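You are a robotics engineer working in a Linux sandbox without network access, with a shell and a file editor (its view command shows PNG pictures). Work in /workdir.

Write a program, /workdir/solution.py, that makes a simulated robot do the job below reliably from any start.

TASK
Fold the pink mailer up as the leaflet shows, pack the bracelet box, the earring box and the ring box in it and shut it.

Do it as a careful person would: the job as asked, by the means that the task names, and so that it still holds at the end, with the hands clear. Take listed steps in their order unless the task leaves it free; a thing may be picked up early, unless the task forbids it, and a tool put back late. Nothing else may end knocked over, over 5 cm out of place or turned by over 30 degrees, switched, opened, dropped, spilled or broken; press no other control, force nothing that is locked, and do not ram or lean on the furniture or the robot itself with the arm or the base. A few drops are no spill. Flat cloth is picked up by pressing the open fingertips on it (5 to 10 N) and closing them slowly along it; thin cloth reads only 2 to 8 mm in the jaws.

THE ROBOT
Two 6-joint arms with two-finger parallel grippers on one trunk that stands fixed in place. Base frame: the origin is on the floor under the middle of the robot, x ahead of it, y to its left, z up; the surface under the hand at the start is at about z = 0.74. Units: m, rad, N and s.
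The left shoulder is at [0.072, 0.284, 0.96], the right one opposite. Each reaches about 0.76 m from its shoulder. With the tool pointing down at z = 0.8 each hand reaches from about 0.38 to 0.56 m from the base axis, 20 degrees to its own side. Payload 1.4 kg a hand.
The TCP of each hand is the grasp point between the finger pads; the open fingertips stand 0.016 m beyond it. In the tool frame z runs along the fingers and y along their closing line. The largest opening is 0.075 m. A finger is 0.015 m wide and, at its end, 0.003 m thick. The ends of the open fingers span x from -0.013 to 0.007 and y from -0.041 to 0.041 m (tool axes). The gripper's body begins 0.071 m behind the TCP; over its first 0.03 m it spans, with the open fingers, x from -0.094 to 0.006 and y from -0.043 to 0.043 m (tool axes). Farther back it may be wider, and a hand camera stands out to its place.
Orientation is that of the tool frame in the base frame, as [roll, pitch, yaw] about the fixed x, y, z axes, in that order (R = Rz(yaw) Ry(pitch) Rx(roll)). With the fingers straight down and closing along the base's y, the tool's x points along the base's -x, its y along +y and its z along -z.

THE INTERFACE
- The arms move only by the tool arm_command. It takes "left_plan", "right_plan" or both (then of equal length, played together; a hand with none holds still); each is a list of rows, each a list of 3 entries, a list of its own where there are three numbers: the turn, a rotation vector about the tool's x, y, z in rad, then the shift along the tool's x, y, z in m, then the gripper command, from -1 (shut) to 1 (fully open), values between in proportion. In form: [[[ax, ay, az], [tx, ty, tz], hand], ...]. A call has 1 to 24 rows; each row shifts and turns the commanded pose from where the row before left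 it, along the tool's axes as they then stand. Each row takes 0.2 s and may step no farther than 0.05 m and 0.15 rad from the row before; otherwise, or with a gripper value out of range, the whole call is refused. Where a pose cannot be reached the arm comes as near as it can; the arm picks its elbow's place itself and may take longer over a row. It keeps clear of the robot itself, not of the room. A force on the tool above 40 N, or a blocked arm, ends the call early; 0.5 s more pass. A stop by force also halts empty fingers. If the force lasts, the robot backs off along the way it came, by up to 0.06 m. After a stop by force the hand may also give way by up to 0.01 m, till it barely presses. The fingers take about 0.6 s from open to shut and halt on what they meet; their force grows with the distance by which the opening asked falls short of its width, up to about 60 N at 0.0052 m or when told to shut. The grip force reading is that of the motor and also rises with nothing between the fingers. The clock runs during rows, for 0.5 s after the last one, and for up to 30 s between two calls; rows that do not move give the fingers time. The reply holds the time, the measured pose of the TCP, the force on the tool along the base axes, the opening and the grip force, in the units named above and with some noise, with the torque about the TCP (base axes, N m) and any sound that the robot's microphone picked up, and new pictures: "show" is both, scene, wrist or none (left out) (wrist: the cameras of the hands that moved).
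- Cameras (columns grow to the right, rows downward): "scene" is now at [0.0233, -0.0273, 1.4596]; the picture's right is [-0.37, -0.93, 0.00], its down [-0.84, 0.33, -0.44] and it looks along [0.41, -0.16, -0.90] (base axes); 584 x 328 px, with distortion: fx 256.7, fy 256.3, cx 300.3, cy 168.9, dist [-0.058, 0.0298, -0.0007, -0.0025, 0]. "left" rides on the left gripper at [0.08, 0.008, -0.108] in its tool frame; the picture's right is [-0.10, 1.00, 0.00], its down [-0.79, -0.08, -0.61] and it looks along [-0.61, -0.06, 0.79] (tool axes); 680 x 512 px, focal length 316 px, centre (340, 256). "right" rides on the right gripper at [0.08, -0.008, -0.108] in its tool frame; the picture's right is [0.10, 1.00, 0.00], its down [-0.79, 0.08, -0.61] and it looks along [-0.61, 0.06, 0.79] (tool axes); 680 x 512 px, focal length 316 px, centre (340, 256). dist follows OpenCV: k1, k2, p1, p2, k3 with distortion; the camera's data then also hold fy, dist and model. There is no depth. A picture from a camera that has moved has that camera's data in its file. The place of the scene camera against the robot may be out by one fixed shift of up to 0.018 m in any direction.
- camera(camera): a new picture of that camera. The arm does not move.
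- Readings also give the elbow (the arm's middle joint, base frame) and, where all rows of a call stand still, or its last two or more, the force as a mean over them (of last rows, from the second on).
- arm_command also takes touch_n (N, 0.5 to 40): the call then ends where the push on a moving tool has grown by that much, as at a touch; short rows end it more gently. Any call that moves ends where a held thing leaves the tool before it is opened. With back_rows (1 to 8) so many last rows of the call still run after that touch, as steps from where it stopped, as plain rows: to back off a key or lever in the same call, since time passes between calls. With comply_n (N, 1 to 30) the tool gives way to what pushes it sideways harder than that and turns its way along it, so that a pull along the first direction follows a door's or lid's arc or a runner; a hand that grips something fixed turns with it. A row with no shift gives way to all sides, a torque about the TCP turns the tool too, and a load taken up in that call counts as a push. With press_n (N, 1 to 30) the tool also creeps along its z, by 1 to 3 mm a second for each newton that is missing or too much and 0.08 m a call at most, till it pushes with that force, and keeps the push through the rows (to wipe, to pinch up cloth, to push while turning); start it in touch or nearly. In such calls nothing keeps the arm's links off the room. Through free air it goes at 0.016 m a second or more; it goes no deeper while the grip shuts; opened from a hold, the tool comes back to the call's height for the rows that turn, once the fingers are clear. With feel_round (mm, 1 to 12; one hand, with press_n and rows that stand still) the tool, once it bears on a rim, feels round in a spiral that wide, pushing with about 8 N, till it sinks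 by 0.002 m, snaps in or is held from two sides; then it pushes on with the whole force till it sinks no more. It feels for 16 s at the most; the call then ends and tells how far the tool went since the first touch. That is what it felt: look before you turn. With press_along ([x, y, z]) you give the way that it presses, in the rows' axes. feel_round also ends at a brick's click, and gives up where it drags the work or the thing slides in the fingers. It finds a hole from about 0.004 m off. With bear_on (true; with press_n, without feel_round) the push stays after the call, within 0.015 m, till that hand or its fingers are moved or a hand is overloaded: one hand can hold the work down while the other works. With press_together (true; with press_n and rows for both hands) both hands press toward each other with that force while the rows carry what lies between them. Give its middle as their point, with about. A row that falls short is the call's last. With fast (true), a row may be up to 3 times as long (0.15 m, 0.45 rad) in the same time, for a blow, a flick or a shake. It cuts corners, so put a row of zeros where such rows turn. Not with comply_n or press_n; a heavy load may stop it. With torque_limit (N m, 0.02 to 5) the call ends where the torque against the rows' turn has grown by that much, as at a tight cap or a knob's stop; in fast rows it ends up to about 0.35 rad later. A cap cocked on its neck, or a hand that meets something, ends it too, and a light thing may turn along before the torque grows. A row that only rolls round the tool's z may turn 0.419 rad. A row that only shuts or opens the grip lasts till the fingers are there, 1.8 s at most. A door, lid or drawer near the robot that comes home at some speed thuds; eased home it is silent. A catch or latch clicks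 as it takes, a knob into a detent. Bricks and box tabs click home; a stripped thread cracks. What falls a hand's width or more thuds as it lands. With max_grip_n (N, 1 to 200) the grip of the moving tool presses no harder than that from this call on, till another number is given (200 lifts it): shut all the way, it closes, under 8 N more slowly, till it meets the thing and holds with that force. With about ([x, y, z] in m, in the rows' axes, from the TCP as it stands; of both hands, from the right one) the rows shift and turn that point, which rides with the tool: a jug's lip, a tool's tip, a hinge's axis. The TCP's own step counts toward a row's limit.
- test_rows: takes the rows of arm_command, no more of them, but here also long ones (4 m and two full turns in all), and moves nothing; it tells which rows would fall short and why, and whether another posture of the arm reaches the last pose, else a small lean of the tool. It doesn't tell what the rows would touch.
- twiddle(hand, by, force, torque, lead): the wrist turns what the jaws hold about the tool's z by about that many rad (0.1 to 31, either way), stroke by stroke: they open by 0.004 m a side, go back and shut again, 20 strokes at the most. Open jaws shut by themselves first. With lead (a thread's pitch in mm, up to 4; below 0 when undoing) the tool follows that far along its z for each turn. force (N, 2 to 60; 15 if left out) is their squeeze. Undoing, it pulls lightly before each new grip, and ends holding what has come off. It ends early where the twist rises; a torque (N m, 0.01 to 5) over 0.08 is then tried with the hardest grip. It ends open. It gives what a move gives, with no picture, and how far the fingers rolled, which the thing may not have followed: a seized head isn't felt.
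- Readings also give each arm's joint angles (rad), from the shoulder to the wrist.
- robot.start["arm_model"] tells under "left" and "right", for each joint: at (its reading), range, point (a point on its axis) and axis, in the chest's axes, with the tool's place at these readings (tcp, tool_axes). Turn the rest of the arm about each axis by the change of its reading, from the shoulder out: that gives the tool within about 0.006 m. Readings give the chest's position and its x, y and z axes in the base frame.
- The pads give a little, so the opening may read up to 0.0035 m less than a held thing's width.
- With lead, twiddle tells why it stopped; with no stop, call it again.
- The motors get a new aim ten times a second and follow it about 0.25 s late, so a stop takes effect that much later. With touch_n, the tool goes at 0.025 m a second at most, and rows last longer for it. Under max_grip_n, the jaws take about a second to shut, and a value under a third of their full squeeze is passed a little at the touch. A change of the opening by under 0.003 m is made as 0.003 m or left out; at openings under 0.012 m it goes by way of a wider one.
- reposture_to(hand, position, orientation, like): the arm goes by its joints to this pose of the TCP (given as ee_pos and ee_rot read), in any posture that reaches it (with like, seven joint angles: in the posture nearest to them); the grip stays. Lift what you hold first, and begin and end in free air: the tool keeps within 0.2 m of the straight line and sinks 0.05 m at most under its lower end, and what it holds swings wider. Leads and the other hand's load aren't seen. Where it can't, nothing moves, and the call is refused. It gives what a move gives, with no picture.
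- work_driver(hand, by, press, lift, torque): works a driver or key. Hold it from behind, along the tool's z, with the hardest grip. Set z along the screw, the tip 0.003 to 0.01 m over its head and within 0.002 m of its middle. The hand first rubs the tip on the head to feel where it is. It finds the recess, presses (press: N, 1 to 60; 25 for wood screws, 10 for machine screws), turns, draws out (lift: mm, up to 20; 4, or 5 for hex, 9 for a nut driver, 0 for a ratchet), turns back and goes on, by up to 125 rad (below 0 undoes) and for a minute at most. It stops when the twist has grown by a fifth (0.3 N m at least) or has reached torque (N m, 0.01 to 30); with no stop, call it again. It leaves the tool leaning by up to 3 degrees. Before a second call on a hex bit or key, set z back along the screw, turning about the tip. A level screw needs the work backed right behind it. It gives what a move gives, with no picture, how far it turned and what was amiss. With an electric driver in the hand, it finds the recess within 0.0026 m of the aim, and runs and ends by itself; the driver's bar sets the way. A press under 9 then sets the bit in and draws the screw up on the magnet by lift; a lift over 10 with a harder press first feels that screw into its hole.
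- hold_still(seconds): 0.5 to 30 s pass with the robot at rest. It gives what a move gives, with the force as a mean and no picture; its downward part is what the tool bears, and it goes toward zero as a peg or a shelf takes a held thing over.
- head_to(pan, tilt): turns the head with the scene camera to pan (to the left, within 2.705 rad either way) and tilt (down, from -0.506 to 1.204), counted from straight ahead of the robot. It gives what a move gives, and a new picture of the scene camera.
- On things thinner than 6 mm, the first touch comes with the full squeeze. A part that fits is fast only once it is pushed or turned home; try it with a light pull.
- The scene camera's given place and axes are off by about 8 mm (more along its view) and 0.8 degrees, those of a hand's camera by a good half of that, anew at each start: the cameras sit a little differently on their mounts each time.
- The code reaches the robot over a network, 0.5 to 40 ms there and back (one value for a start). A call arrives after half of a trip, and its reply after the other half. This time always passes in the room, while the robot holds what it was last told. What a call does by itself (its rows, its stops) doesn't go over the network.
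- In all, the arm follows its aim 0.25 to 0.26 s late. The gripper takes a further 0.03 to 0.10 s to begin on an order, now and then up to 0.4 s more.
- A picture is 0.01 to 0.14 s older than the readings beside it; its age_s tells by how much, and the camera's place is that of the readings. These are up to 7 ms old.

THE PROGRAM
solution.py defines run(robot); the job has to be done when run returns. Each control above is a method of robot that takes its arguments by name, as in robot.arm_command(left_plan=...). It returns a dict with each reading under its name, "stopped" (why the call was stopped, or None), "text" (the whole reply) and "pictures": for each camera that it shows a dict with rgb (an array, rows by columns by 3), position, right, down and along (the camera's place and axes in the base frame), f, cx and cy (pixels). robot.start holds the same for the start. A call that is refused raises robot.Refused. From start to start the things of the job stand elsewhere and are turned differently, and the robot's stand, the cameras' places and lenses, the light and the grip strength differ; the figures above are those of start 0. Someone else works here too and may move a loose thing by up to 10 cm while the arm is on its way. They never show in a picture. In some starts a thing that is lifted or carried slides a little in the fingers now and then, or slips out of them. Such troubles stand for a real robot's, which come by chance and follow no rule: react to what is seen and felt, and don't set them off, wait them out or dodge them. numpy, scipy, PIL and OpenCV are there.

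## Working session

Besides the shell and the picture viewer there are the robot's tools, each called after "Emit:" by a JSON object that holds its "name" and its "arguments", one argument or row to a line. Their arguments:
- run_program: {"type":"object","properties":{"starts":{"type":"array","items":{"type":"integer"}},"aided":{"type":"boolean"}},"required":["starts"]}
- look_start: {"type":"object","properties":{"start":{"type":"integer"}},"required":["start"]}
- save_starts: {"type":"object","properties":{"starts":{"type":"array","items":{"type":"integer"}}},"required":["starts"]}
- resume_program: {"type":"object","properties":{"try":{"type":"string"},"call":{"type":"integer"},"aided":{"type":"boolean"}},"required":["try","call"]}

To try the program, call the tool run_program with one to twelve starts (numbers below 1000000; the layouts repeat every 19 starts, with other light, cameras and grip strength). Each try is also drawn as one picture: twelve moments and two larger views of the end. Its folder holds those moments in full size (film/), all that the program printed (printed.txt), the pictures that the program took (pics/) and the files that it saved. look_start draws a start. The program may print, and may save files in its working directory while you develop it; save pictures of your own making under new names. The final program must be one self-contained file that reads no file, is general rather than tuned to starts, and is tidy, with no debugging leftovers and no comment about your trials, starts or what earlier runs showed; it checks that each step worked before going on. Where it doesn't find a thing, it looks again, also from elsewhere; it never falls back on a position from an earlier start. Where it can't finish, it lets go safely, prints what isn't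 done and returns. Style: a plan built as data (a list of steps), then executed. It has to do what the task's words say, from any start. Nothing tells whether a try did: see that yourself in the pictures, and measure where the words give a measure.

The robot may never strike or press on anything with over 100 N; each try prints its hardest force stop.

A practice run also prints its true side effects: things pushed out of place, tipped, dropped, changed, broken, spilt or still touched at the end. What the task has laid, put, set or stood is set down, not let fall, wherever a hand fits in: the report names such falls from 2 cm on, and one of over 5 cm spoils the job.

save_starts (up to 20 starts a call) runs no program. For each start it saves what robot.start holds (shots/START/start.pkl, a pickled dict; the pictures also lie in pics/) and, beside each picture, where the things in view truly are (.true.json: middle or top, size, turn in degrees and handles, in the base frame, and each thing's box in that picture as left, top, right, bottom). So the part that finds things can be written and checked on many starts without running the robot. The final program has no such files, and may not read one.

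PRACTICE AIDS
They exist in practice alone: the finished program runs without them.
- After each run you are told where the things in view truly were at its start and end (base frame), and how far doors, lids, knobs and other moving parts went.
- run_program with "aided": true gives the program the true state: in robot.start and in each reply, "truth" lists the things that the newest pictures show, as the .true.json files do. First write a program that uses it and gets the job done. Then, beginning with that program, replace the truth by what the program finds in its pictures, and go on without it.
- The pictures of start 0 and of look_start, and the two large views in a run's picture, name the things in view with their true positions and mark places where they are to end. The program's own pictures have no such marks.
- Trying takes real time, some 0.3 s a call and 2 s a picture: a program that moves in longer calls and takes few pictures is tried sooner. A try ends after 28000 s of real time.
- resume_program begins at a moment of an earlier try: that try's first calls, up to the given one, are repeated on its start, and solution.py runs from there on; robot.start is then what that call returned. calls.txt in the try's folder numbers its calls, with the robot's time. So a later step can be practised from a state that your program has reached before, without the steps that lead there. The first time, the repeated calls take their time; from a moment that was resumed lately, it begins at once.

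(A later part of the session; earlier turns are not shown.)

```bash
cd /workdir; cat src/c_rig.py
```

```text
# ---------------------------------------------------------------- the arms

TIP = vec(0, 0, 16)
PALM = vec(6, 0, -62)
WIDE = 75.0
WAIT = None
BASE = on_table(0, 0, 0)

# A point of the tool (tip) is to be at a place, with these tool axes, this opening and this push.
# None for the place, the axes or the opening keeps what is.
Spot = namedtuple('Spot', 'at rot tip opening push', defaults=(None, None, TIP, 0.0, (0, 0, 0)))
Fit = namedtuple('Fit', 'shown missing pose angles misfits')
Sight = namedtuple('Sight', 'view read joints width covariance tips')


def finger(side, opening):
    """The end of one finger in the tool frame."""
    return vec(0, side * opening / 2, 16)


def fingertips(width):
    """The corners of the two fingertips that the hand's camera sees, in the tool frame."""
    return np.array([(6.1, side * (width / 2 + 1.65), 15.5) for side in (1, -1)])


def attitude(rot):
    """Tool axes as a lean (about x and y) from pointing down, and a heading."""
    axis = np.cross(-UP, rot[:, 2])
    lean = unit(axis) * np.degrees(np.arctan2(np.linalg.norm(axis), -rot[2, 2]))
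    x, y, _ = exp_rot(-lean) @ rot[:, 0]
    return vec(*lean[:2], np.degrees(np.arctan2(-y, -x)))


def from_attitude(values):
    return exp_rot(vec(*values[:2], 0)) @ rz(values[2]) @ DOWN


class Arm:
    """One arm: its kinematics, the errors of its readings, and what it was last told."""

    JOINTS = [0, 1, 3, 4, 5, 6]
    MASSES = vec(0, 1.2, 1.0, 0.45, 0.4, 0.7)
    SAG = vec(0, 0.04, 0.11, 0.53, 0.25, -0.6)
    STIFFNESS = vec(100, 250, 100, 20, 17, 10)
    BULK = [(88, 0, -118), *product((6, -94), (47, -47), [-62])]  # the camera and the corners of the gripper's body
    SPREAD = vec(0.8, 0.7, 0.4, 4, 4, 4, 25, 25, 10, 4, 4, 5, 0.4, 0.4, 0.3)

    def __init__(self, side, start):
        model = start['arm_model'][side]
        chest = Pose(1000 * np.array(start['chest position']), np.array(start['chest axes'], float).T)
        self.side, self.sign = side, SIDES[side]
        self.zero = np.degrees(model['at'])[self.JOINTS]
        self.limits = np.degrees(model['range'])[self.JOINTS]
        self.points = chest @ (1000 * np.array(model['point'])[self.JOINTS])
        self.axes = unit(np.array(model['axis'])[self.JOINTS] @ chest.rot.T)
        tool_axes = Rotation.from_matrix(np.array(model['tool_axes']).T).as_matrix()
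        self.tool = chest @ Pose(1000 * np.array(model['tcp']), tool_axes)
        self.errors = np.zeros(15)  # of six joints, the base's place, and the camera's mount
        self.take(start)
        self.told, self.opening, self.aim, self.adrift, self.shortfalls = self.read, WIDE, None, False, 0
        self.mount = self.read.inverse() @ given_pose(start['pictures'][side])

    def take(self, reply):
        rot = Rotation.from_euler('xyz', reply[self.side + '_ee_rot']).as_matrix()
        self.read = Pose(1000 * np.array(reply[self.side + '_ee_pos']), rot)
        self.joints = np.degrees(reply[self.side + '_joint angles'])[self.JOINTS]
        self.width = 1000 * reply[self.side + '_width']
        self.force = np.array(reply[self.side + '_wrist_force'])

    def hand(self, camera, toward, tilt):
        """Tool axes with the camera to one quarter, leaning toward another (90: outward, 180: to the robot)."""
        return turn(rz(self.sign * toward)[:, 1], tilt) @ rz(self.sign * camera - 180) @ DOWN

    def chain(self, joints):
        """The tool's pose by the book, with each joint's point and axis."""
        frame, points, axes = Pose(), [], []
        for point, axis, angle in zip(self.points, self.axes, joints - self.zero):
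            points.append(frame @ point)
            axes.append(frame.rot @ axis)
            rot = turn(axis, angle)
            frame = frame @ Pose(point - rot @ point, rot)
        return frame @ self.tool, np.array(points), np.array(axes)

    def corrected(self, read, joints, errors=None):
        """Where the tool truly is when it reads so."""
        errors = self.errors if errors is None else errors
        book, points, axes = self.chain(joints)
        centres = np.r_[(points[:4] + points[1:5]) / 2, [points[5], book @ (-40, 0, -100)]]
        weights = np.cumsum(self.MASSES[::-1])[::-1]
        moments = np.cumsum((self.MASSES[:, None] * centres)[::-1], 0)[::-1] - weights[:, None] * points
        torques = -9.81e-3 * (moments[:, 1] * axes[:, 0] - moments[:, 0] * axes[:, 1])
        bent = self.chain(joints + errors[:6] + self.SAG * torques)[0]
        return Pose(read.at + bent.at - book.at + errors[6:9], bent.rot @ book.rot.T @ read.rot)

    @property
    def pose(self):
        return self.corrected(self.read, self.joints)

    @property
    def camera(self):
        return self.pose @ self.mount.nudged(self.errors[9:])

    def solve(self, goal, joints):
        """Joint readings that truly put the tool at goal, and the distance left."""
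        joints = np.clip(joints, *(self.limits + (10, -10)).T)
        for _ in range(40):
            book, points, axes = self.chain(joints)
            gap = self.corrected(book, joints).change_to(goal) * (1, 1, 1, 3, 3, 3)
            size = np.linalg.norm(gap)
            if size < 0.05:
                break
            slope = np.r_[np.radians(np.cross(axes, book.at - points)).T, 3 * axes.T]
            for _ in range(2):
                step = slope.T @ np.linalg.solve(slope @ slope.T + (0.01 + size / 200) * np.eye(6), gap)
                slope = slope * (np.clip(joints + step / 1e3, *self.limits.T) != joints)
            joints = np.clip(joints + step * 20 / max(20, *np.abs(step)), *self.limits.T)
        return joints, size

    def comfort(self, spot, frame):
        """How far the joints stay from their ends and the hand from the robot's body at a spot."""
        rot = frame.rot @ spot.rot
        goal = Pose(frame @ spot.at - rot @ spot.tip, rot)
        joints, gap = self.solve(goal, self.joints)
        x, _, z = (self.chain(joints)[0] @ self.BULK).T
        room = np.maximum(x - 185, z - (877, 890, 890, 890, 890))
        return min(*(joints - self.limits[:, 0]), *(self.limits[:, 1] - joints), *room) - gap

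    def levers(self, joints, point):
        """How a point on the tool moves with each joint, in m per rad."""
        _, points, axes = self.chain(joints)
        return np.cross(axes, (point - points) / 1000)

    def calibrate(self, sights):
        """Fit the errors of the readings to where the camera was seen to be, and where it saw the fingertips."""
        def misfit(errors):
            gaps, mount = [errors / self.SPREAD], self.mount.nudged(errors[9:])
            for sight in sights:
                gap = sight.view.pose.change_to(self.corrected(sight.read, sight.joints, errors) @ mount)
                noise = np.linalg.cholesky(sight.covariance + np.diag(np.repeat((0.8, 0.03), 3)))
                gaps.append(np.linalg.solve(noise, gap))
                gaps.append(1.5 * (sight.view.project(fingertips(sight.width), mount) - sight.tips).ravel())
            return np.concatenate(gaps)

        self.errors = least_squares(misfit, self.errors, loss='soft_l1', f_scale=2.0, x_scale=self.SPREAD,
                                    max_nfev=20).x
        self.aim = None


# ---------------------------------------------------------------- the robot and what it knows

BOXES = {'bracelet box': (90, 45, 18), 'earring box': (55, 40, 18), 'ring box': (40, 40, 20)}
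VANTAGES = ((250, 380, 220), (300, 130, 210), (360, 300, 200))
SURELY_THERE = {'mailer': 0.45, 'bracelet box': 0.25, 'earring box': 0.2, 'ring box': 0.2}


def finished_side(side):
    return {f'{side} {name}': angle for name, angle in
            {'front ear': 90, 'back ear': 90, 'outer wall': 89.5, 'wall top': 80, 'inner wall': 99.5}.items()}


def sprung_side(side):
    return {f'{side} outer wall': 52, f'{side} wall top': 37, f'{side} inner wall': 70}


class Rig:
    """Moves the hands, takes pictures, and keeps track of the mailer and the boxes."""

    def __init__(self, robot):
        self.robot = robot
        self.left, self.right = self.arms = [Arm(side, robot.start) for side in SIDES]
        self.mailer = Thing('mailer', mailer_panels(), CARD / 2, CARD)
        self.boxes = {name: Thing(name, box_panels(*size), size[2], 0, -90.0) for name, size in BOXES.items()}
        self.scene_mount = Pose()
        self.bare_table = None
        self.table_front = None
        self.loose = set()  # the creases that may have changed
        self.latched = set()
        self.packed = set()
        self.attempt = 0
        self.clicked = False

    def arm(self, side):
        return self.left if side == 'left' else self.right

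    def other(self, arm):
        return self.right if arm is self.left else self.left

    def upright(self, side):
        return self.mailer.angles[f'{side} outer wall'] > 80

    def loose_boxes(self):
        return [box for name, box in self.boxes.items() if name not in self.packed]

    def call(self, name, **arguments):
        try:
            reply = getattr(self.robot, name)(**arguments)
        except self.robot.Refused as reason:
            raise Trouble(f'a move was refused: {reason}')
        for arm in self.arms:
            arm.take(reply)
        self.clicked |= 'click' in reply['text']
        return reply

    # ------------------------------------------------------------ moving

    def interpolate(self, ways, frame, step, twist):
        """Rows of (pose to command, opening) for each arm's way of spots, and where each arm then aims."""
        rows = {arm: [(arm.told, arm.opening)] for arm in ways}
        aims = {arm: arm.aim or (arm.corrected(arm.told, arm.joints), np.zeros(3)) for arm in ways}
        joints = {arm: arm.joints for arm in ways}
        for spots in zip_longest(*ways.values()):
            legs, count = {}, 1
            for arm, spot in zip(ways, spots):
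                if spot is not WAIT:
                    pose, push = aims[arm]
                    first = np.r_[pose @ spot.tip, attitude(pose.rot), push]
                    last = np.r_[first[:3] if spot.at is None else frame @ spot.at,
                                 first[3:6] if spot.rot is None else attitude(frame.rot @ spot.rot),
                                 frame.rot @ spot.push]
                    far, angle, force = np.linalg.norm((last - first).reshape(3, 3), axis=1)
                    far += np.radians(angle) * np.linalg.norm(spot.tip)
                    count = max(count, int(np.ceil(max(far / step, angle / twist, force / 6) - 1e-3)))
                    legs[arm] = spot, np.linspace(first, last, 2)
            for arm in ways:
                if arm not in legs:
                    rows[arm] += rows[arm][-1:] * count
                    continue
                spot, ends = legs[arm]
                opening = rows[arm][-1][1] if spot.opening is None else spot.opening
                for point, lean, push in np.linspace(*ends, count + 1)[1:].reshape(-1, 3, 3):
                    rot = from_attitude(lean)
                    aims[arm] = Pose(point - rot @ spot.tip, rot), push
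                    joints[arm], gap = arm.solve(aims[arm][0], joints[arm])
                    if gap > 25:
                        arm.shortfalls += 1
                        raise Trouble(f'the {arm.side} hand cannot reach')
                    give = np.degrees(arm.levers(joints[arm], point) @ push / arm.STIFFNESS)
                    rows[arm].append((arm.chain(joints[arm] + give)[0], opening))
        return within_limits(rows), aims

    def move(self, ways, frame=None, step=30, twist=7, show=None, carrying=False, **options):
        """Take the hands along their ways, which are given in the mailer's frame unless another is named."""
        rows, aims = self.interpolate(ways, frame or self.mailer.pose, step, twist)
        done, count = 0, len(rows[next(iter(ways))])
        for _ in range(50):
            arguments = dict(options, show=show) if show and done + 24 >= count else dict(options)
            for arm in ways:
                arguments[arm.side + '_plan'] = plan = []
                poses = [(arm.told, None)] + rows[arm][done:done + 24]
                for (before, _), (pose, opening) in zip(poses, poses[1:]):
                    change = before.inverse() @ pose
                    plan.append([np.radians(log_rot(change.rot)).tolist(), (change.at / 1000).tolist(),
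                                 float(np.clip(2 * opening / WIDE - 1, -1, 1))])
            reply = self.call('arm_command', **arguments)
            for arm in ways:
                arm.told, arm.opening = rows[arm][min(done + 24, count) - 1]
            stop = reply['stopped'] or ('out of reach' in reply['text'] and 'a hand fell short of its way')
            if stop:
                for arm in self.arms if reply['stopped'] else ways:
                    arm.told, arm.aim, arm.adrift = arm.read, None, True
                    arm.shortfalls += not reply['stopped']
                flap_left = re.search(r'in row (\d+).*held thing left', stop)
                if carrying or not flap_left:
                    raise Trouble(stop)
                done = min(count - 1, done + int(flap_left.group(1)) - 1)
                rows = {arm: rows[arm][done:] for arm in ways}
                rows = within_limits({arm: [(arm.told, arm.opening)] + rows[arm] for arm in ways})
                done, count = 0, len(rows[next(iter(ways))])
            elif done + 24 < count:
                done += 24
            else:
                for arm in ways:
                    arm.aim = aims[arm]
                return reply
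        raise Trouble('a move kept stopping')

    def go(self, arm, *way, **options):
        return self.move({arm: way}, **options)

    def dwell(self):
        """Give a crease time to set."""
        self.call('hold_still', seconds=9)

    def resync(self, arm):
        """After a stop or a press the commanded pose isn't known exactly: set it anew."""
        arm.told, arm.aim, arm.adrift = arm.read, None, False
        self.call('reposture_to', hand=arm.side, position=(arm.told.at / 1000).tolist(),
                  orientation=Rotation.from_matrix(arm.told.rot).as_euler('xyz').tolist(),
                  like=np.insert(np.radians(arm.joints), 2, 0).tolist())

    def bear(self, arm, force, rows):
        """Press down from touch, and keep pressing while the other hand works."""
        levers = arm.levers(arm.joints, arm.pose @ TIP)
        way = unit(unit(levers.T @ (levers @ -UP / arm.STIFFNESS)) - UP)
        arm.adrift = True
        self.go(arm, *[WAIT] * rows, press_n=float(-force * way[2]), press_along=(arm.told.rot.T @ way).tolist(),
                bear_on=True)

    def let_go(self):
        """Release whatever the hands hold and draw them back."""
        for arm in self.arms * 2:
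            tip, back = arm.pose @ TIP, -arm.pose.rot[:, 2]
            opening = min(WIDE, arm.width + 14) if arm.width > 1.5 else 0
            try:
                if arm.adrift or tip[2] < TABLE + 110 or abs(back[2]) < 0.5:
                    self.go(arm, Spot(opening=opening), WAIT, Spot(tip + 70 * back + 8 * UP, opening=opening),
                            frame=Pose(), step=15, max_grip_n=200)
                    self.resync(arm)
            except Trouble as trouble:
                print(f'While letting go: {trouble}')

    def stand_by(self, *arms, show=None):
        """Bring hands to their places beside the mailer, from where their cameras see it."""
        x, y, _ = self.mailer.pose.at
        frame = on_table(np.clip(x, 320, 420), np.clip(y, -60, 60), np.clip(self.mailer.pose.yaw, -12, 12))
        reply = self.move({arm: [Spot((-10, arm.sign * 200, 130), opening=None),
                                 Spot((-10, arm.sign * 215, 150), arm.hand(180, 90, 25)), WAIT] for arm in arms},
                          frame, step=40, show=show)
        for arm in arms:
            if arm.adrift:
                self.resync(arm)
        return reply

    # ------------------------------------------------------------ looking

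    def views(self, reply):
        """The reply's pictures as views, the scene camera's first."""
        pictures, views = reply['pictures'], []
        if 'scene' in pictures:
            views.append(View(pictures['scene'], given_pose(pictures['scene']) @ self.scene_mount, (1.0, 0.1)))
        for arm in self.arms:
            if arm.side in pictures:
                pose = arm.camera @ (arm.read @ arm.mount).inverse() @ given_pose(pictures[arm.side])
                views.append(View(pictures[arm.side], pose, (1.5, 0.3)))
        return views

    def look_from(self, x, y, z):
        ways = {arm: [Spot((x, arm.sign * y, z), DOWN, opening=WIDE), WAIT] for arm in self.arms}
        return self.views(self.move(ways, BASE, step=40, show='both'))

    def find(self, thing):
        """Search the whole table for a thing, from one place after another."""
        for vantage in VANTAGES * 2:
            for view in self.look_from(*vantage):
                if thing.search(view, SURELY_THERE[thing.name]):
                    return view
        raise Trouble(f'the {thing.name} is not to be seen')

    def approach(self, arm, spot):
        """Go to a spot over the mailer and look again from there: it may have been moved meanwhile."""
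        views = self.views(self.go(arm, spot, WAIT, show='wrist'))
        shown, missing = self.mailer.agreement(views, slack=6)
        if missing > shown:
            raise Trouble('the mailer is not where it was')
        self.mailer.refine(views, (5, 3, 2), place_doubt=(2, 2, 0.5))

    def survey(self, outcomes=()):
        """See where the mailer and the boxes are and how the creases stand, given some likely outcomes of a step."""
        self.loose.update(*outcomes)
        for again in (False, True, True):
            if again:
                self.find(self.mailer)
            views = self.views(self.stand_by(*self.arms, show='both'))
            if self.track(views, outcomes):
                for side in SIDES:
                    if self.clicked and self.upright(side) and side not in self.latched:
                        self.latched.add(side)
                        self.mailer.angles.update(finished_side(side))
                        self.loose -= set(finished_side(side))
                        self.clicked = False
                for box in self.loose_boxes():
                    if box.pose and box.search(views[0], SURELY_THERE[box.name], 130):
                        box.refine(views[:1], (8, 4, 3))
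                return views
        raise Trouble('the mailer cannot be made out')

    def track(self, views, outcomes):
        """Fit the mailer to the views as folded in one of the outcomes or as before; mend what then fits badly."""
        mailer, cameras = self.mailer, [view.pose for view in views]
        start, before = mailer.pose, mailer.angles
        worked = [name for name in before if any(name in outcome for outcome in outcomes)]
        doubts = {name: 8 if name in worked else 3 for name in before if name in self.loose}

        def fit(angles, unsure):
            mailer.pose, mailer.angles = start, dict(angles)
            for view, pose in zip(views, cameras):
                view.pose = pose
            mailer.search(views[0], 0, 160, np.arange(-30, 31, 5))
            mailer.refine(views, (14, 10, 7), doubts)
            for name in unsure:
                if 'wall top' not in name:
                    mailer.scan(views, name)
            mailer.refine(views, (7, 5, 3, 2), doubts)
            return Fit(*mailer.agreement(views), mailer.pose, mailer.angles,
                       [name for name in doubts if np.subtract(*mailer.agreement(views, name)) < -8])

        best = max((fit({**before, **guess}, worked) for guess in (*outcomes, {})), key=lambda f: f.shown - f.missing)
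        if best.misfits:
            mended = fit(best.angles, best.misfits)
            if mended.shown > best.shown + 12 and mended.missing < best.missing:
                best = mended
        mailer.pose, mailer.angles = best.pose, best.angles
        return best.shown > 1.5 * best.missing + 30


def within_limits(rows):
    """Each arm's rows after its first, with more put in wherever one would step too far."""
    result = {arm: [] for arm in rows}
    for index in range(1, len(next(iter(rows.values())))):
        changes = {arm: way[index - 1][0].change_to(way[index][0]) for arm, way in rows.items()}
        sizes = np.linalg.norm(np.reshape(list(changes.values()), (-1, 2, 3)), axis=2)
        parts = max(1, int(np.ceil((sizes / (49, 8.5)).max())))
        for arm, way in rows.items():
            result[arm] += [(way[index - 1][0].nudged(changes[arm] * part / parts), way[index][1])
                            for part in range(1, parts + 1)]
    return result
```

```bash
cd /workdir; cat src/d_folds.py
```

```text
# ---------------------------------------------------------------- touching the card

BLANK = Thing('mailer', mailer_panels(), CARD / 2, CARD)


def panel(name, angles):
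    """A panel's pose in the mailer's frame."""
    return BLANK.unfold(angles)[name]


def moment(angle, length, rest=0):
    """What it takes, in N mm, to bend a crease of some length from its rest to an angle."""
    peak = max(angle, rest / 0.58 + 10.5)
    return 0.11 * length * (10.5 + 0.075 * (peak - 10.5)) * np.clip((angle - rest) / (peak - rest), 0, 1)


def against(name, angles, point, rot, force=0.0, opening=0.0, side=0):
    """The shut fingers, or one finger, pushing on the outer face of a panel at a point of the flat blank."""
    frame = panel(name, angles)
    normal = np.abs(rot.T @ frame.rot[:, 2])
    gap = 6 * normal[0] + (1.5 if side else 3) * normal[1]
    return Spot(frame @ (*point, -gap), rot, finger(side, opening + 3), opening, force * frame.rot[:, 2])


def shifted(spot, x=0, y=0, z=0):
    """A spot somewhat away from another, with no push."""
    return spot._replace(at=vec(x, y, z) + spot.at, push=np.zeros(3))


def overbend(rig, arm, path, first, last, back, by):
    """Card springs back: push a panel well past its place, let the crease set, and ease off."""
    rig.go(arm, *map(path, series(first, last, by)), step=10)
    rig.dwell()
    rig.go(arm, *[shifted(path(angle)) for angle in series(last, back, 15)], step=20)


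@contextmanager
def pinned(rig, arm, point, rot, force):
    """Hold the mailer down with the shut fingers while the other hand works."""
    at, back = vec(*point, CARD + 6 * abs(rot[2, 0]) + 3 * abs(rot[2, 1])), -rot[:, 2]
    rig.go(arm, Spot(at + 80 * back, rot), Spot(at + 10 * back + 6 * UP), Spot(at + 4 * UP),
           Spot(at + UP, push=-5 * UP), WAIT)
    rig.bear(arm, force, 9)
    yield
    rig.go(arm, Spot(at + 18 * UP), Spot(at + 15 * UP + 35 * back), Spot(at + 65 * UP + 35 * back))
    rig.resync(arm)


def press(rig, arm, spot, force):
    """Lower a spot till the hand bears on the card with a force; gives the place then aimed at."""
    def load(depth, step):
        rig.go(arm, shifted(spot, z=-depth), WAIT, WAIT, step=step)
        return arm.force[2]

    free, depth = load(-6, 20), force / 3 - 1
    for _ in range(5):
        missing = force + free - load(depth, 4)
        if -4 < missing < 2.5:
            break
        depth += np.clip(missing / 3, -3, 3)
    return spot.at - depth * UP


# Where a flap's crease is taken, how wide the flap is there, and the hand's possible tilts toward the robot.
Flap = namedtuple('Flap', 'name side x y width tilts')
LIPS = {side: Flap(f'{side} inner wall', side, 0, 161, 57.8, (0, -14, 15)) for side in SIDES}
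WING = Flap('right lid wing', 'right', 183, 81.7, 51.6, (26,))


def best_pinch(rig, flap):
    """How far a hand can roll at best while it pinches a flap, with that arm and the spot to begin at."""
    s, opening, pinches = SIDES[flap.side], flap.width + 11, []
    for arm, tilt in product(rig.arms, flap.tilts):
        at = vec(flap.x, s * (flap.y - 5), CARD + 6 * abs(sin(tilt)))
        spot = Spot(at, ry(-tilt) @ DOWN, finger(-s, opening), opening)
        roll = next((roll for roll in range(0, 48, 4)
                     if arm.comfort(spot._replace(rot=rx(s * roll) @ spot.rot), rig.mailer.pose) < 9), 48) - 4
        pinches.append((roll - abs(tilt) / 3 - 7 * (arm.side != flap.side) - 8 * arm.shortfalls, roll, arm, spot))
    return max(pinches, key=lambda pinch: pinch[0])[1:]


def pinch_up(rig, flap):
    """Tip a flat flap up between a finger just inside its crease and one at its edge, to get under it later."""
    s, width, (top, arm, spot) = SIDES[flap.side], flap.width, best_pinch(rig, flap)
    back, tip, roll = -spot.rot[:, 2], spot.tip, 0
    top = max(20, min(top, 50 - rig.mailer.angles[flap.name]))
    tilted = spot._replace(rot=rx(-s * (1.2, 2.2, 0.7, 3)[rig.attempt]) @ spot.rot)
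    rig.approach(arm, shifted(tilted, *40 * back))
    at = press(rig, arm, tilted, 18)
    rig.go(arm, Spot(at, tip=tip), max_grip_n=8)
    rig.go(arm, WAIT, WAIT, WAIT)
    if arm.width > width - 1:
        at, tip = at + (0, 3 * s, 0), finger(-s, width + 5)
        for roll, sink, twist, grip in ((4, 0, 0.45, 8), (14, 0.7, 4, 8), (top, top / 20, 4, 14)):
            rig.go(arm, Spot(at - sink * UP, rx(s * roll) @ spot.rot, tip), twist=twist, max_grip_n=grip)
            if arm.width < width - 6:
                break
    rig.go(arm, Spot(at, None, tip, WIDE), WAIT, WAIT, Spot(at + 12 * UP, None, tip, WIDE),
           Spot(at + 35 * back, rx(s * roll / 3) @ spot.rot, tip, WIDE), Spot(at + 60 * back, spot.rot, tip, WIDE),
           max_grip_n=200)


# ---------------------------------------------------------------- sliding the mailer

def glide(start, goal):
    """The poses on the way from one place on the table to another."""
    change = start.change_to(goal)
    count = int(np.linalg.norm(change[:3]) / 15 + abs(change[5]) / 4) + 1
    return [start.nudged(change * (index + 1) / count) for index in range(count)]


def tow(rig, arm, grip, goal):
    start = rig.mailer.pose
    rig.go(arm, *[Spot(pose @ grip.at, pose.rot @ grip.rot) for pose in glide(start, goal)], frame=Pose())
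    rig.mailer.pose = goal


def flap_grip(rig, arm, goal):
    """How much at ease an arm is at best in towing the mailer by its lifted inner wall, and that grip."""
    side, grips = arm.side, []
    angles = {f'{side} outer wall': 2, f'{side} wall top': 6, f'{side} inner wall': 32}
    for x, swing in product((0, 38), (0, -15, 10, 20, 30)):
        grip = Spot(panel(f'{side} inner wall', angles) @ (x, arm.sign * 200, CARD / 2),
                    arm.hand(180, 90, 50) @ ry(-swing))
        ease = min(arm.comfort(spot, pose) for spot in (grip, shifted(grip, 0, arm.sign * 25, -10))
                   for pose in (rig.mailer.pose, goal))
        grips.append((min(ease, 12) - abs(swing) / 10 - x / 20, grip))
    return max(grips, key=lambda grip: grip[0])


def slide_by_flap(rig, arm, goal):
    """Take the lifted inner wall between the fingers and draw the mailer along."""
    s, holder, (_, grip) = arm.sign, rig.other(arm), flap_grip(rig, arm, goal)
    edge = 161 + 57.8 * cos(rig.mailer.angles[f'{arm.side} inner wall'])

    def scoop(out, up=0):
        return Spot((grip.at[0], s * (edge + out), 6 + up), grip.rot, finger(s, 30), 30)

    with pinned(rig, holder, (0, -s * 45), holder.hand(90, 95, 27), 8):
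        rig.go(arm, scoop(12, 50), scoop(12))
        rig.go(arm, scoop(-7), grip._replace(opening=30), step=8)
        rig.go(arm, grip, WAIT, max_grip_n=40)
    rig.stand_by(holder)
    tow(rig, arm, grip, goal)
    rig.go(arm, grip._replace(opening=30), scoop(-5), scoop(14), scoop(14, 60), step=12, max_grip_n=200)


def slide_by_wall(rig, arm, goal):
    """Take a finished side wall between the fingers and draw the mailer along."""
    grip = Spot(vec(-12, arm.sign * 90, 38), arm.hand(180, 180, 28))
    astride = grip._replace(opening=40)
    above = shifted(astride, *-70 * grip.rot[:, 2])
    rig.go(arm, above, astride, grip, WAIT, max_grip_n=25)
    tow(rig, arm, grip, goal)
    rig.go(arm, astride, above, max_grip_n=200)


# ---------------------------------------------------------------- the front and back walls

def lift_by_wing(rig, crease, held, top, rest):
    """Take the lid by its lifted wing and bend a crease to an angle, while the panel beyond it is held down."""
    arm, wing = rig.right, 'right lid wing'

    def grip(angle, opening=0):
        angles = {'back wall': angle / 8, 'lid': angle / 30, crease: angle, wing: 36}
        frame = panel(held, angles).inverse() @ panel(wing, angles)
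        return Spot(frame @ (184, -113, CARD / 2), frame.rot @ arm.hand(180, 90, 90), opening=opening)

    first = max(0, rig.mailer.angles[crease] - 8)
    rig.go(arm, shifted(grip(first, 35), 0, -40, 60), shifted(grip(first, 35), 0, -30))
    rig.go(arm, grip(first, 35), WAIT, step=8)
    rig.go(arm, grip(first), WAIT, WAIT, max_grip_n=40)
    rig.go(arm, *map(grip, series(first, top, 5)), WAIT, *map(grip, series(top, rest, 6)), step=20)
    rig.go(arm, grip(rest, 30), WAIT, shifted(grip(rest, 30), 0, -45, 15), max_grip_n=200)


def crease_front_wall(rig):
    """With the front wall held flat, lift the rest of the blank: afterwards the wall stands up a little."""
    with pinned(rig, rig.left, (-76, 40), rig.left.hand(90, 90, 35), 13):
        lift_by_wing(rig, 'front wall', 'front wall', 56 + 4 * rig.attempt, 10)


def base_held(rig):
    return pinned(rig, rig.left, (-12, 15), rig.left.hand(90, 132, 34), 13)


def crease_back_wall(rig):
    with base_held(rig):
        lift_by_wing(rig, 'back wall', 'base', 66 + 3 * rig.attempt, 26)


def raise_back_wall(rig):
    arm, first = rig.right, max(17, rig.mailer.angles['back wall'] - 12)

    def path(angle):
        lever = ramp(angle, {20: 125, 60: 75, 130: 64})
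        rot = arm.hand(180, ramp(angle, {30: 90, 90: 85, 130: 90}), ramp(angle, {30: 80, 60: 72}))
        return against('back wall', {'back wall': angle}, (56.6 + lever, -66), rot, 0.6 + moment(angle, 180) / lever)

    with base_held(rig):
        rig.go(arm, shifted(path(first), y=-100)._replace(rot=arm.hand(180, 90, 64)), shifted(path(first)))
        overbend(rig, arm, path, first, 132, 70, 7)
        rig.go(arm, shifted(path(70), 10, -100))


def raise_front_wall(rig):
    arm, holder, rest = rig.right, rig.left, rig.mailer.angles['front wall']

    def path(angle):
        rot = arm.hand(90, ramp(angle, {20: 160, 90: 135}), ramp(angle, {20: 22, 90: 40}))
        force = moment(angle, 180, rest) / ramp(angle, {60: 60, 85: 48})
        face = against('front wall', {'front wall': angle}, (-104.6, -32), rot, force)
        edge = vec(-56.6 - 60 * cos(angle), -32, max(6.5, 60 * sin(angle) - 13.5))
        return Spot(face.at + ramp(angle, {20: 1, 80: 0}) * (edge - face.at), rot,
                    push=face.push + (ramp(angle, {20: 1, 40: 2.5, 100: 1.5}), 0, 0))

    with pinned(rig, holder, (12, 22), holder.hand(120, 100, 32), 16):
        rig.go(arm, shifted(path(rest), -12, z=90), shifted(path(rest), -12))
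        overbend(rig, arm, path, rest - 8, 148, 68, 8)
        rig.go(arm, shifted(path(68), -15, -30, 60))


# ---------------------------------------------------------------- the ears

def fold_back_ear(rig, side):
    arm, ear = rig.arm(side), f'{side} back ear'
    s, holder, wall, rest = arm.sign, rig.other(arm), rig.mailer.angles['back wall'], rig.mailer.angles[ear]

    def path(angle):
        angles = {'back wall': wall + ramp(angle, {0: 3, 40: 14, 90: 8}) * (90 - wall) / 22, ear: angle}
        rot = arm.hand(ramp(angle, {0: 255, 60: 240}), ramp(angle, {0: 105, 100: 120, 160: 130}), 40)
        point = 56.6 + ramp(angle, {0: 24, 60: 18, 160: 12}), s * 131
        return against(ear, angles, point, rot, moment(angle, 55, rest) / 41)

    with pinned(rig, holder, (0, -s * 45), holder.hand(100, 95, 27), 12):
        start = path(rest - 25)
        rig.go(arm, shifted(start, 0, s * 50, 50), shifted(start, 0, s * 25, 2), shifted(start, z=2))
        overbend(rig, arm, path, rest - 25, 142 + 5 * rig.attempt, 75, 12)
        rig.go(arm, shifted(path(75), 0, s * 50, 70))
        rig.stand_by(arm)


def fold_front_ear(rig, side):
    """Grip the ear from above and turn it with the wrist."""
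    arm, ear = rig.arm(side), f'{side} front ear'
    s, holder = arm.sign, rig.other(arm)
    rot = np.c_[(0, -s, 0), (0, 0, -s), (1, 0, 0)]
    wall, first = rig.mailer.angles['front wall'] + 1, max(18, rig.mailer.angles[ear])

    def grip(angle, wall, opening=0, lift=0):
        frame = panel(ear, {'front wall': wall, ear: angle})
        return Spot(frame @ (-86.6 - lift, s * 115.8, CARD / 2), frame.rot @ rot, opening=opening)

    with pinned(rig, holder, (0, -s * 132), holder.hand(100, 95, 20), 10):
        rig.go(arm, grip(first, wall, 44, 70), grip(first, wall, 44))
        rig.go(arm, grip(first, wall), WAIT, WAIT, max_grip_n=30)
        rig.go(arm, grip(max(60, first), 85), grip(100, 85), grip(145 + 5 * rig.attempt, 85), step=10)
        rig.dwell()
        rig.go(arm, grip(110, 86), grip(88, 86), step=10)
        rig.go(arm, grip(88, 86, 24), WAIT, WAIT, grip(88, 86, 24, 60), max_grip_n=200)


# ---------------------------------------------------------------- the side walls

def rolling_path(rig, arm):
    """One finger on the inner wall as its direction goes round; the other comes to back the outer wall."""
    s, names = arm.sign, [f'{arm.side} {name}' for name in ('outer wall', 'wall top', 'inner wall')]
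    first = sum(rig.mailer.angles[name] for name in names)

    def from_rest(name, table):
        rest = rig.mailer.angles[name]
        return {first: rest, **{x: max(value, rest) for x, value in table.items() if x > first + 15}}

    outer = from_rest(names[0], {60: 30, 105: 60, 150: 88, 170: 90, 236: 90})
    top = from_rest(names[1], {60: 7, 105: 12, 150: 20, 170: 24, 236: 24})

    def path(angle):
        angles = ramp(angle, outer), ramp(angle, top)
        lean = ramp(angle, {30: 54, 100: 45, 150: 25, 200: 18, 240: 3})
        spot = partial(against, names[2], dict(zip(names, (*angles, angle - sum(angles)))),
                       (ramp(angle, {100: -6, 200: 20}), s * 205),
                       rx(-s * lean) @ ry(-ramp(angle, {30: 0, 150: 25, 215: 48})) @ DOWN,
                       ramp(angle, {15: 0, 60: 1.5, 170: 2}), side=-s)
        span = (ramp(angle, {170: 112.3, 200: 99.3}) - abs(spot().at[1])) / cos(lean) - 3
        return spot(opening=min(ramp(angle, {70: 0, 140: WIDE}), max(0, span) if angle > 150 else WIDE))

    return path, first


@contextmanager
def back_wall_upright(rig, arm):
    """Press on a back ear, which both holds the mailer and pulls the back wall up square."""
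    ear, rest = f'{arm.side} back ear', rig.mailer.angles['back wall']

    def on_ear(wall, lift=0, force=0, pull=0):
        x, _, z = panel(ear, {'back wall': wall, ear: 86}) @ (112, arm.sign * 114.8, CARD / 2)
        return Spot((x, arm.sign * (74 - 0.4 * force), z + 4 + lift), arm.hand(264, 90, 40), push=(-pull, 0, -force))

    rig.go(arm, on_ear(rest, 70), on_ear(rest, 8))
    rig.go(arm, on_ear(rest), on_ear(rest, 0, 10), on_ear(max(80, rest), 0, 10, 1), on_ear(88, 0, 10, 1), WAIT, step=4)
    rig.bear(arm, 10, 3)
    yield
    rig.go(arm, on_ear(86, 0, 2), on_ear(82, 5), on_ear(82, 20), on_ear(82, 80))
    rig.resync(arm)


def astride_wall(arm, height, opening=0, force=0):
    """The fingers on both faces of a side wall and the palm over its top."""
    return Spot((-38, arm.sign * 89.5, height), ry(-48) @ DOWN, PALM, opening, -force * UP)


def roll_over(rig, arm, path):
    rig.go(arm, *map(path, series(174, 236, 6)), step=5)
    rig.go(arm, astride_wall(arm, 71, None), astride_wall(arm, 71), WAIT, WAIT, WAIT, max_grip_n=55)
    if arm.width < 6.5:
        raise Trouble(f'the {arm.side} wall is not between the fingers')


def latch(rig, arm):
    """Bear on the doubled wall with the palm: squeezing brings the tabs to their slots, easing lets them click in."""
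    astride, force = partial(astride_wall, arm), 18
    rig.go(arm, astride(71, 13), WAIT, astride(66, 13), WAIT)
    for squeeze, opening in [(30, 13), *product((55, 40, 55, 30, 55), (9, 0, 13, 13))]:
        rig.go(arm, astride(64, opening, force), WAIT, WAIT, max_grip_n=squeeze)
        if rig.clicked:
            break
        force += np.clip(29 - arm.force[2], -5, 5)
    rig.go(arm, astride(69, None))
    rig.go(arm, astride(69, WIDE), WAIT, WAIT, shifted(astride(170, WIDE), y=14 * arm.sign), max_grip_n=200)


def roll_side(rig, side):
    """Raise a side's outer wall, roll the inner wall over the ears and latch it."""
    arm = rig.arm(side)
    s, holder, (path, first) = arm.sign, rig.other(arm), rolling_path(rig, arm)
    if rig.upright(side):
        rig.go(arm, astride_wall(arm, 170, 40), astride_wall(arm, 71, 40))
        return latch(rig, arm)
    back_is_square = holder.side in rig.latched
    with pinned(rig, holder, (-5, -s * 35), holder.hand(100, 95, 27), 10):
        if first < 45:
            rig.go(arm, Spot((-6, s * 234, 65), path(first).rot), Spot((-6, s * 224, 5)),
                   Spot((-6, s * (161 + 45 * cos(first)), 5), push=(0, -s, 0)), step=15)
        else:
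            rig.go(arm, shifted(path(first), 0, s * 40, 50), shifted(path(first), 0, s * 15, 5), step=15)
        rig.go(arm, *map(path, series(first + 5, 170, 8)), step=10)
        if back_is_square:
            roll_over(rig, arm, path)
            latch(rig, arm)
    if not back_is_square:
        with back_wall_upright(rig, holder):
            roll_over(rig, arm, path)
        latch(rig, arm)


# ---------------------------------------------------------------- the lid

UPRIGHT = -6.0  # the lid's angle while its flaps are worked on


def lid_panel(lid, name='lid', angle=0.0):
    return panel(name, {name: angle, 'back wall': 90, 'lid': lid})


def in_plane(arm, slant, camera=1):
    """Tool axes in a flat panel's plane, slanting from the lid's length to the arm's side; camera 1 is outward."""
    z, x = -vec(cos(slant), arm.sign * sin(slant), 0), camera * vec(-sin(slant), arm.sign * cos(slant), 0)
    return np.c_[x, np.cross(z, x), z]


def inner_finger(rot):
    """The finger on the inner side of a panel in whose plane the hand lies."""
    return int(np.sign(rot[2, 1]))


def wing_grip(arm, point, lid, angle, opening=0, out=0):
    frame, rot = lid_panel(lid, f'{arm.side} lid wing', angle), in_plane(arm, 72)
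    return Spot(frame @ (vec(point[0], arm.sign * point[1], CARD / 2) - out * rot[:, 2]), frame.rot @ rot, TIP, opening)


def flap_push(name, point, lid, angle, rot, opening, side, force):
    """A fingertip pushing on the outer face of a flap of the lid."""
    frame = lid_panel(lid, name, angle)
    gap = 1 + 3 * sin(max(0, angle)) + 3.5 * (angle < 30)
    return Spot(frame @ (*point, -gap), rot, finger(side, opening), opening, force * frame.rot[:, 2])


def wing_push(arm, rot, rest, angle, opening=0, share=0.5, lid=UPRIGHT):
    lever = ramp(angle, {0: 37, 120: 34})
    return flap_push(f'{arm.side} lid wing', (185.5, arm.sign * (81.7 + lever)), lid, angle,
                     lid_panel(UPRIGHT).rot @ rot, opening, inner_finger(rot), share * moment(angle, 100, rest) / lever)


def tuck_push(arm, rest, angle, opening=0, share=0.5):
    lever, rot = ramp(angle, {0: 41, 120: 38}), in_plane(arm, ramp(angle, {0: 45, 100: 32}))
    return flap_push('tuck flap', (227.4 + lever, arm.sign * ramp(angle, {0: 5, 100: -2})), UPRIGHT, angle,
                     ry(-ramp(angle, {0: 12, 100: 0})) @ lid_panel(UPRIGHT).rot @ rot, opening, inner_finger(rot),
                     share * moment(angle, 154, rest) / lever)


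def tuck_pinch(arm, lid, pitch, depth):
    """One fingertip on the lid and one on the folded tuck flap, the hand pitched like a lid at some angle."""
    outer, inner = depth * tan(lid - pitch) + 1.7, depth * tan(pitch + 64 - lid) + 1.7
    rot, crease = lid_panel(pitch).rot, lid_panel(lid) @ (227.4, -2 * arm.sign, CARD / 2)
    return Spot(crease + rot @ (3.2 - depth, 0, (inner - outer) / 2), rot @ in_plane(arm, 32), TIP, outer + inner,
                rot @ (-2, 0, 0))


@contextmanager
def lid_held(rig, arm):
    """Hold the lid upright by its side, across the flat wing."""
    lid, wing = rig.mailer.angles['lid'], rig.mailer.angles[f'{arm.side} lid wing']
    grip = partial(wing_grip, arm, (155.5, 63.7))
    rig.go(arm, grip(lid, wing, 50, 110), grip(lid, 0, 50), grip(lid, 0), WAIT, grip(UPRIGHT, 0), max_grip_n=200)
    yield grip(UPRIGHT, 0)
    rig.go(arm, grip(UPRIGHT, 0, 40), WAIT, grip(UPRIGHT - 4, 0, 40, 110))


@contextmanager
def backstop(rig, arm):
    """Keep the mailer from sliding or tipping backward, with the shut fingers behind its back wall."""
    s = arm.sign
    rig.go(arm, Spot((40, s * 170, 90), arm.hand(180, 90, 60)), Spot((85, s * 130, 35)), Spot((80, s * 55, 35)),
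           Spot((66.5, s * 55, 35)), step=20)
    yield
    rig.go(arm, Spot((80, s * 55, 35)), Spot((85, s * 150, 60)))


def crease_right_wing(rig):
    """Fold the wing back onto the lid with one finger, and squeeze the two so that it stays near square."""
    arm, holder, rest = rig.right, rig.left, rig.mailer.angles['right lid wing']
    lid, rot = lid_panel(UPRIGHT), in_plane(arm, 62, -1)
    push, first = partial(wing_push, arm, rot, rest), rest - 14 if rest > 30 else 0

    def clamp(opening, out=0, force=0):
        return Spot(lid @ (185.5, -51.7 - out, -max(0, opening - 16) / 3), lid.rot @ rot,
                    finger(-inner_finger(rot), opening), opening, (0, force, 0))

    with lid_held(rig, holder) as grip:
        start = push(first, ramp(first, {20: 0, 80: 56}))
        rig.go(arm, shifted(start, 32 * cos(first), -90, 20), shifted(start, 32 * cos(first), -5))
        rig.go(arm, *[push(angle, ramp(angle, {20: 0, 80: 56}), 0.8) for angle in series(first - 22, 125, 12)], step=10)
        rig.go(arm, clamp(38, 3, 4), clamp(26, 0, 4), WAIT, step=4, max_grip_n=200)
        reached = Pose(grip.at - grip.rot @ TIP, grip.rot) @ holder.pose.inverse() @ (arm.pose @ clamp(26).tip)
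        depth = 81.7 + reached[1]
        rig.go(arm, clamp(3.4 + depth * tan(25 - 6 * rig.attempt), 0, 3), WAIT)
        rig.dwell()
        rig.go(arm, clamp(34, 0, 2), clamp(44, 30), clamp(44, 85))


def crease_tuck_flap(rig):
    arm, rest = rig.right, max(0, rig.mailer.angles['tuck flap'])
    push = partial(tuck_push, arm, rest)
    with lid_held(rig, rig.left):
        rig.go(arm, Spot((40, -190, 190), arm.hand(180, 90, 40)), shifted(push(rest), 35, -130, 30),
               shifted(push(rest), 35, -20))
        rig.go(arm, *[push(angle, ramp(angle, {20: 0, 80: 58}), 0.9) for angle in series(rest - 24, 108, 12)], WAIT,
               step=10)
        rig.go(arm, shifted(push(80, 58)), shifted(push(50, 58)), shifted(push(50, 58), 0, -20, 35),
               shifted(push(50, 58), 0, -150, 35))


def shut_lid(rig):
    """Crease the left wing; then lower the lid by its tuck flap, guiding wing and flap inside the walls."""
    left, right, angles = rig.left, rig.right, rig.mailer.angles
    grip, lid, rest = partial(wing_grip, left, (162.5, 105.7)), angles['lid'], angles['left lid wing']
    with backstop(rig, right):
        rig.go(left, grip(lid, rest, 50, 80), grip(lid, rest, 50), grip(lid, rest), WAIT, grip(UPRIGHT, rest),
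               max_grip_n=40)
        if rest < 50:
            rig.go(left, *[grip(UPRIGHT, angle) for angle in series(rest, 110, 12)])
            rig.dwell()
        rig.go(left, grip(UPRIGHT, 90), grip(UPRIGHT, 63))

    rest = angles['tuck flap']
    push = partial(tuck_push, right, rest, opening=62)
    rig.go(right, Spot((60, -190, 170), right.hand(180, 90, 40)), shifted(push(rest - 10), 0, -140, 35),
           shifted(push(rest - 10), 0, -10, 25), push(rest - 10))
    rig.go(right, *map(push, series(rest - 10, 105, 11)), tuck_pinch(right, UPRIGHT, UPRIGHT, 17), step=8)
    rig.go(left, grip(UPRIGHT, 63, 24), grip(UPRIGHT, 63, 24, 60), max_grip_n=200)

    def lower(lid):
        return tuck_pinch(right, lid, ramp(lid, {12: UPRIGHT, 36: 8, 72: 40}), ramp(lid, {UPRIGHT: 17, 36: 22}))

    def close(lid, pitch, force):
        rot = in_plane(right, 32)
        return Spot(lid_panel(lid) @ (203.4, 2, -3), lid_panel(pitch).rot @ rot, finger(-inner_finger(rot), 46), 46,
                    -force * UP)

    guide, lids = partial(wing_push, left, in_plane(left, 60), 62), series(UPRIGHT, 36, 6)
    rig.go(left, Spot((-10, 175, 140), left.hand(180, 120, 65)), shifted(guide(62), 5, 50), shifted(guide(62), 5, 15))
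    rig.go(left, *map(guide, series(53, 98, 9)), step=10)
    rig.move({left: [guide(98, lid=lid) for lid in lids], right: [lower(lid) for lid in lids]}, step=10)
    rig.go(left, shifted(guide(98, lid=36), 0, 20), shifted(guide(98, lid=36), 0, 50, 20))
    with backstop(rig, left):
        rig.go(right, *map(lower, (45, 55, 63, 72)), step=6)
        rig.go(right, close(72, 20, 3), close(80, 10, 3), close(86, 6, 3), close(91, 6, 5), WAIT, step=6)
        rig.go(right, close(92, 6, 12), WAIT, step=6)
        rig.dwell()
    rig.go(right, shifted(close(90, 6, 0), z=5), shifted(close(90, 6, 0), z=70), step=15)
```

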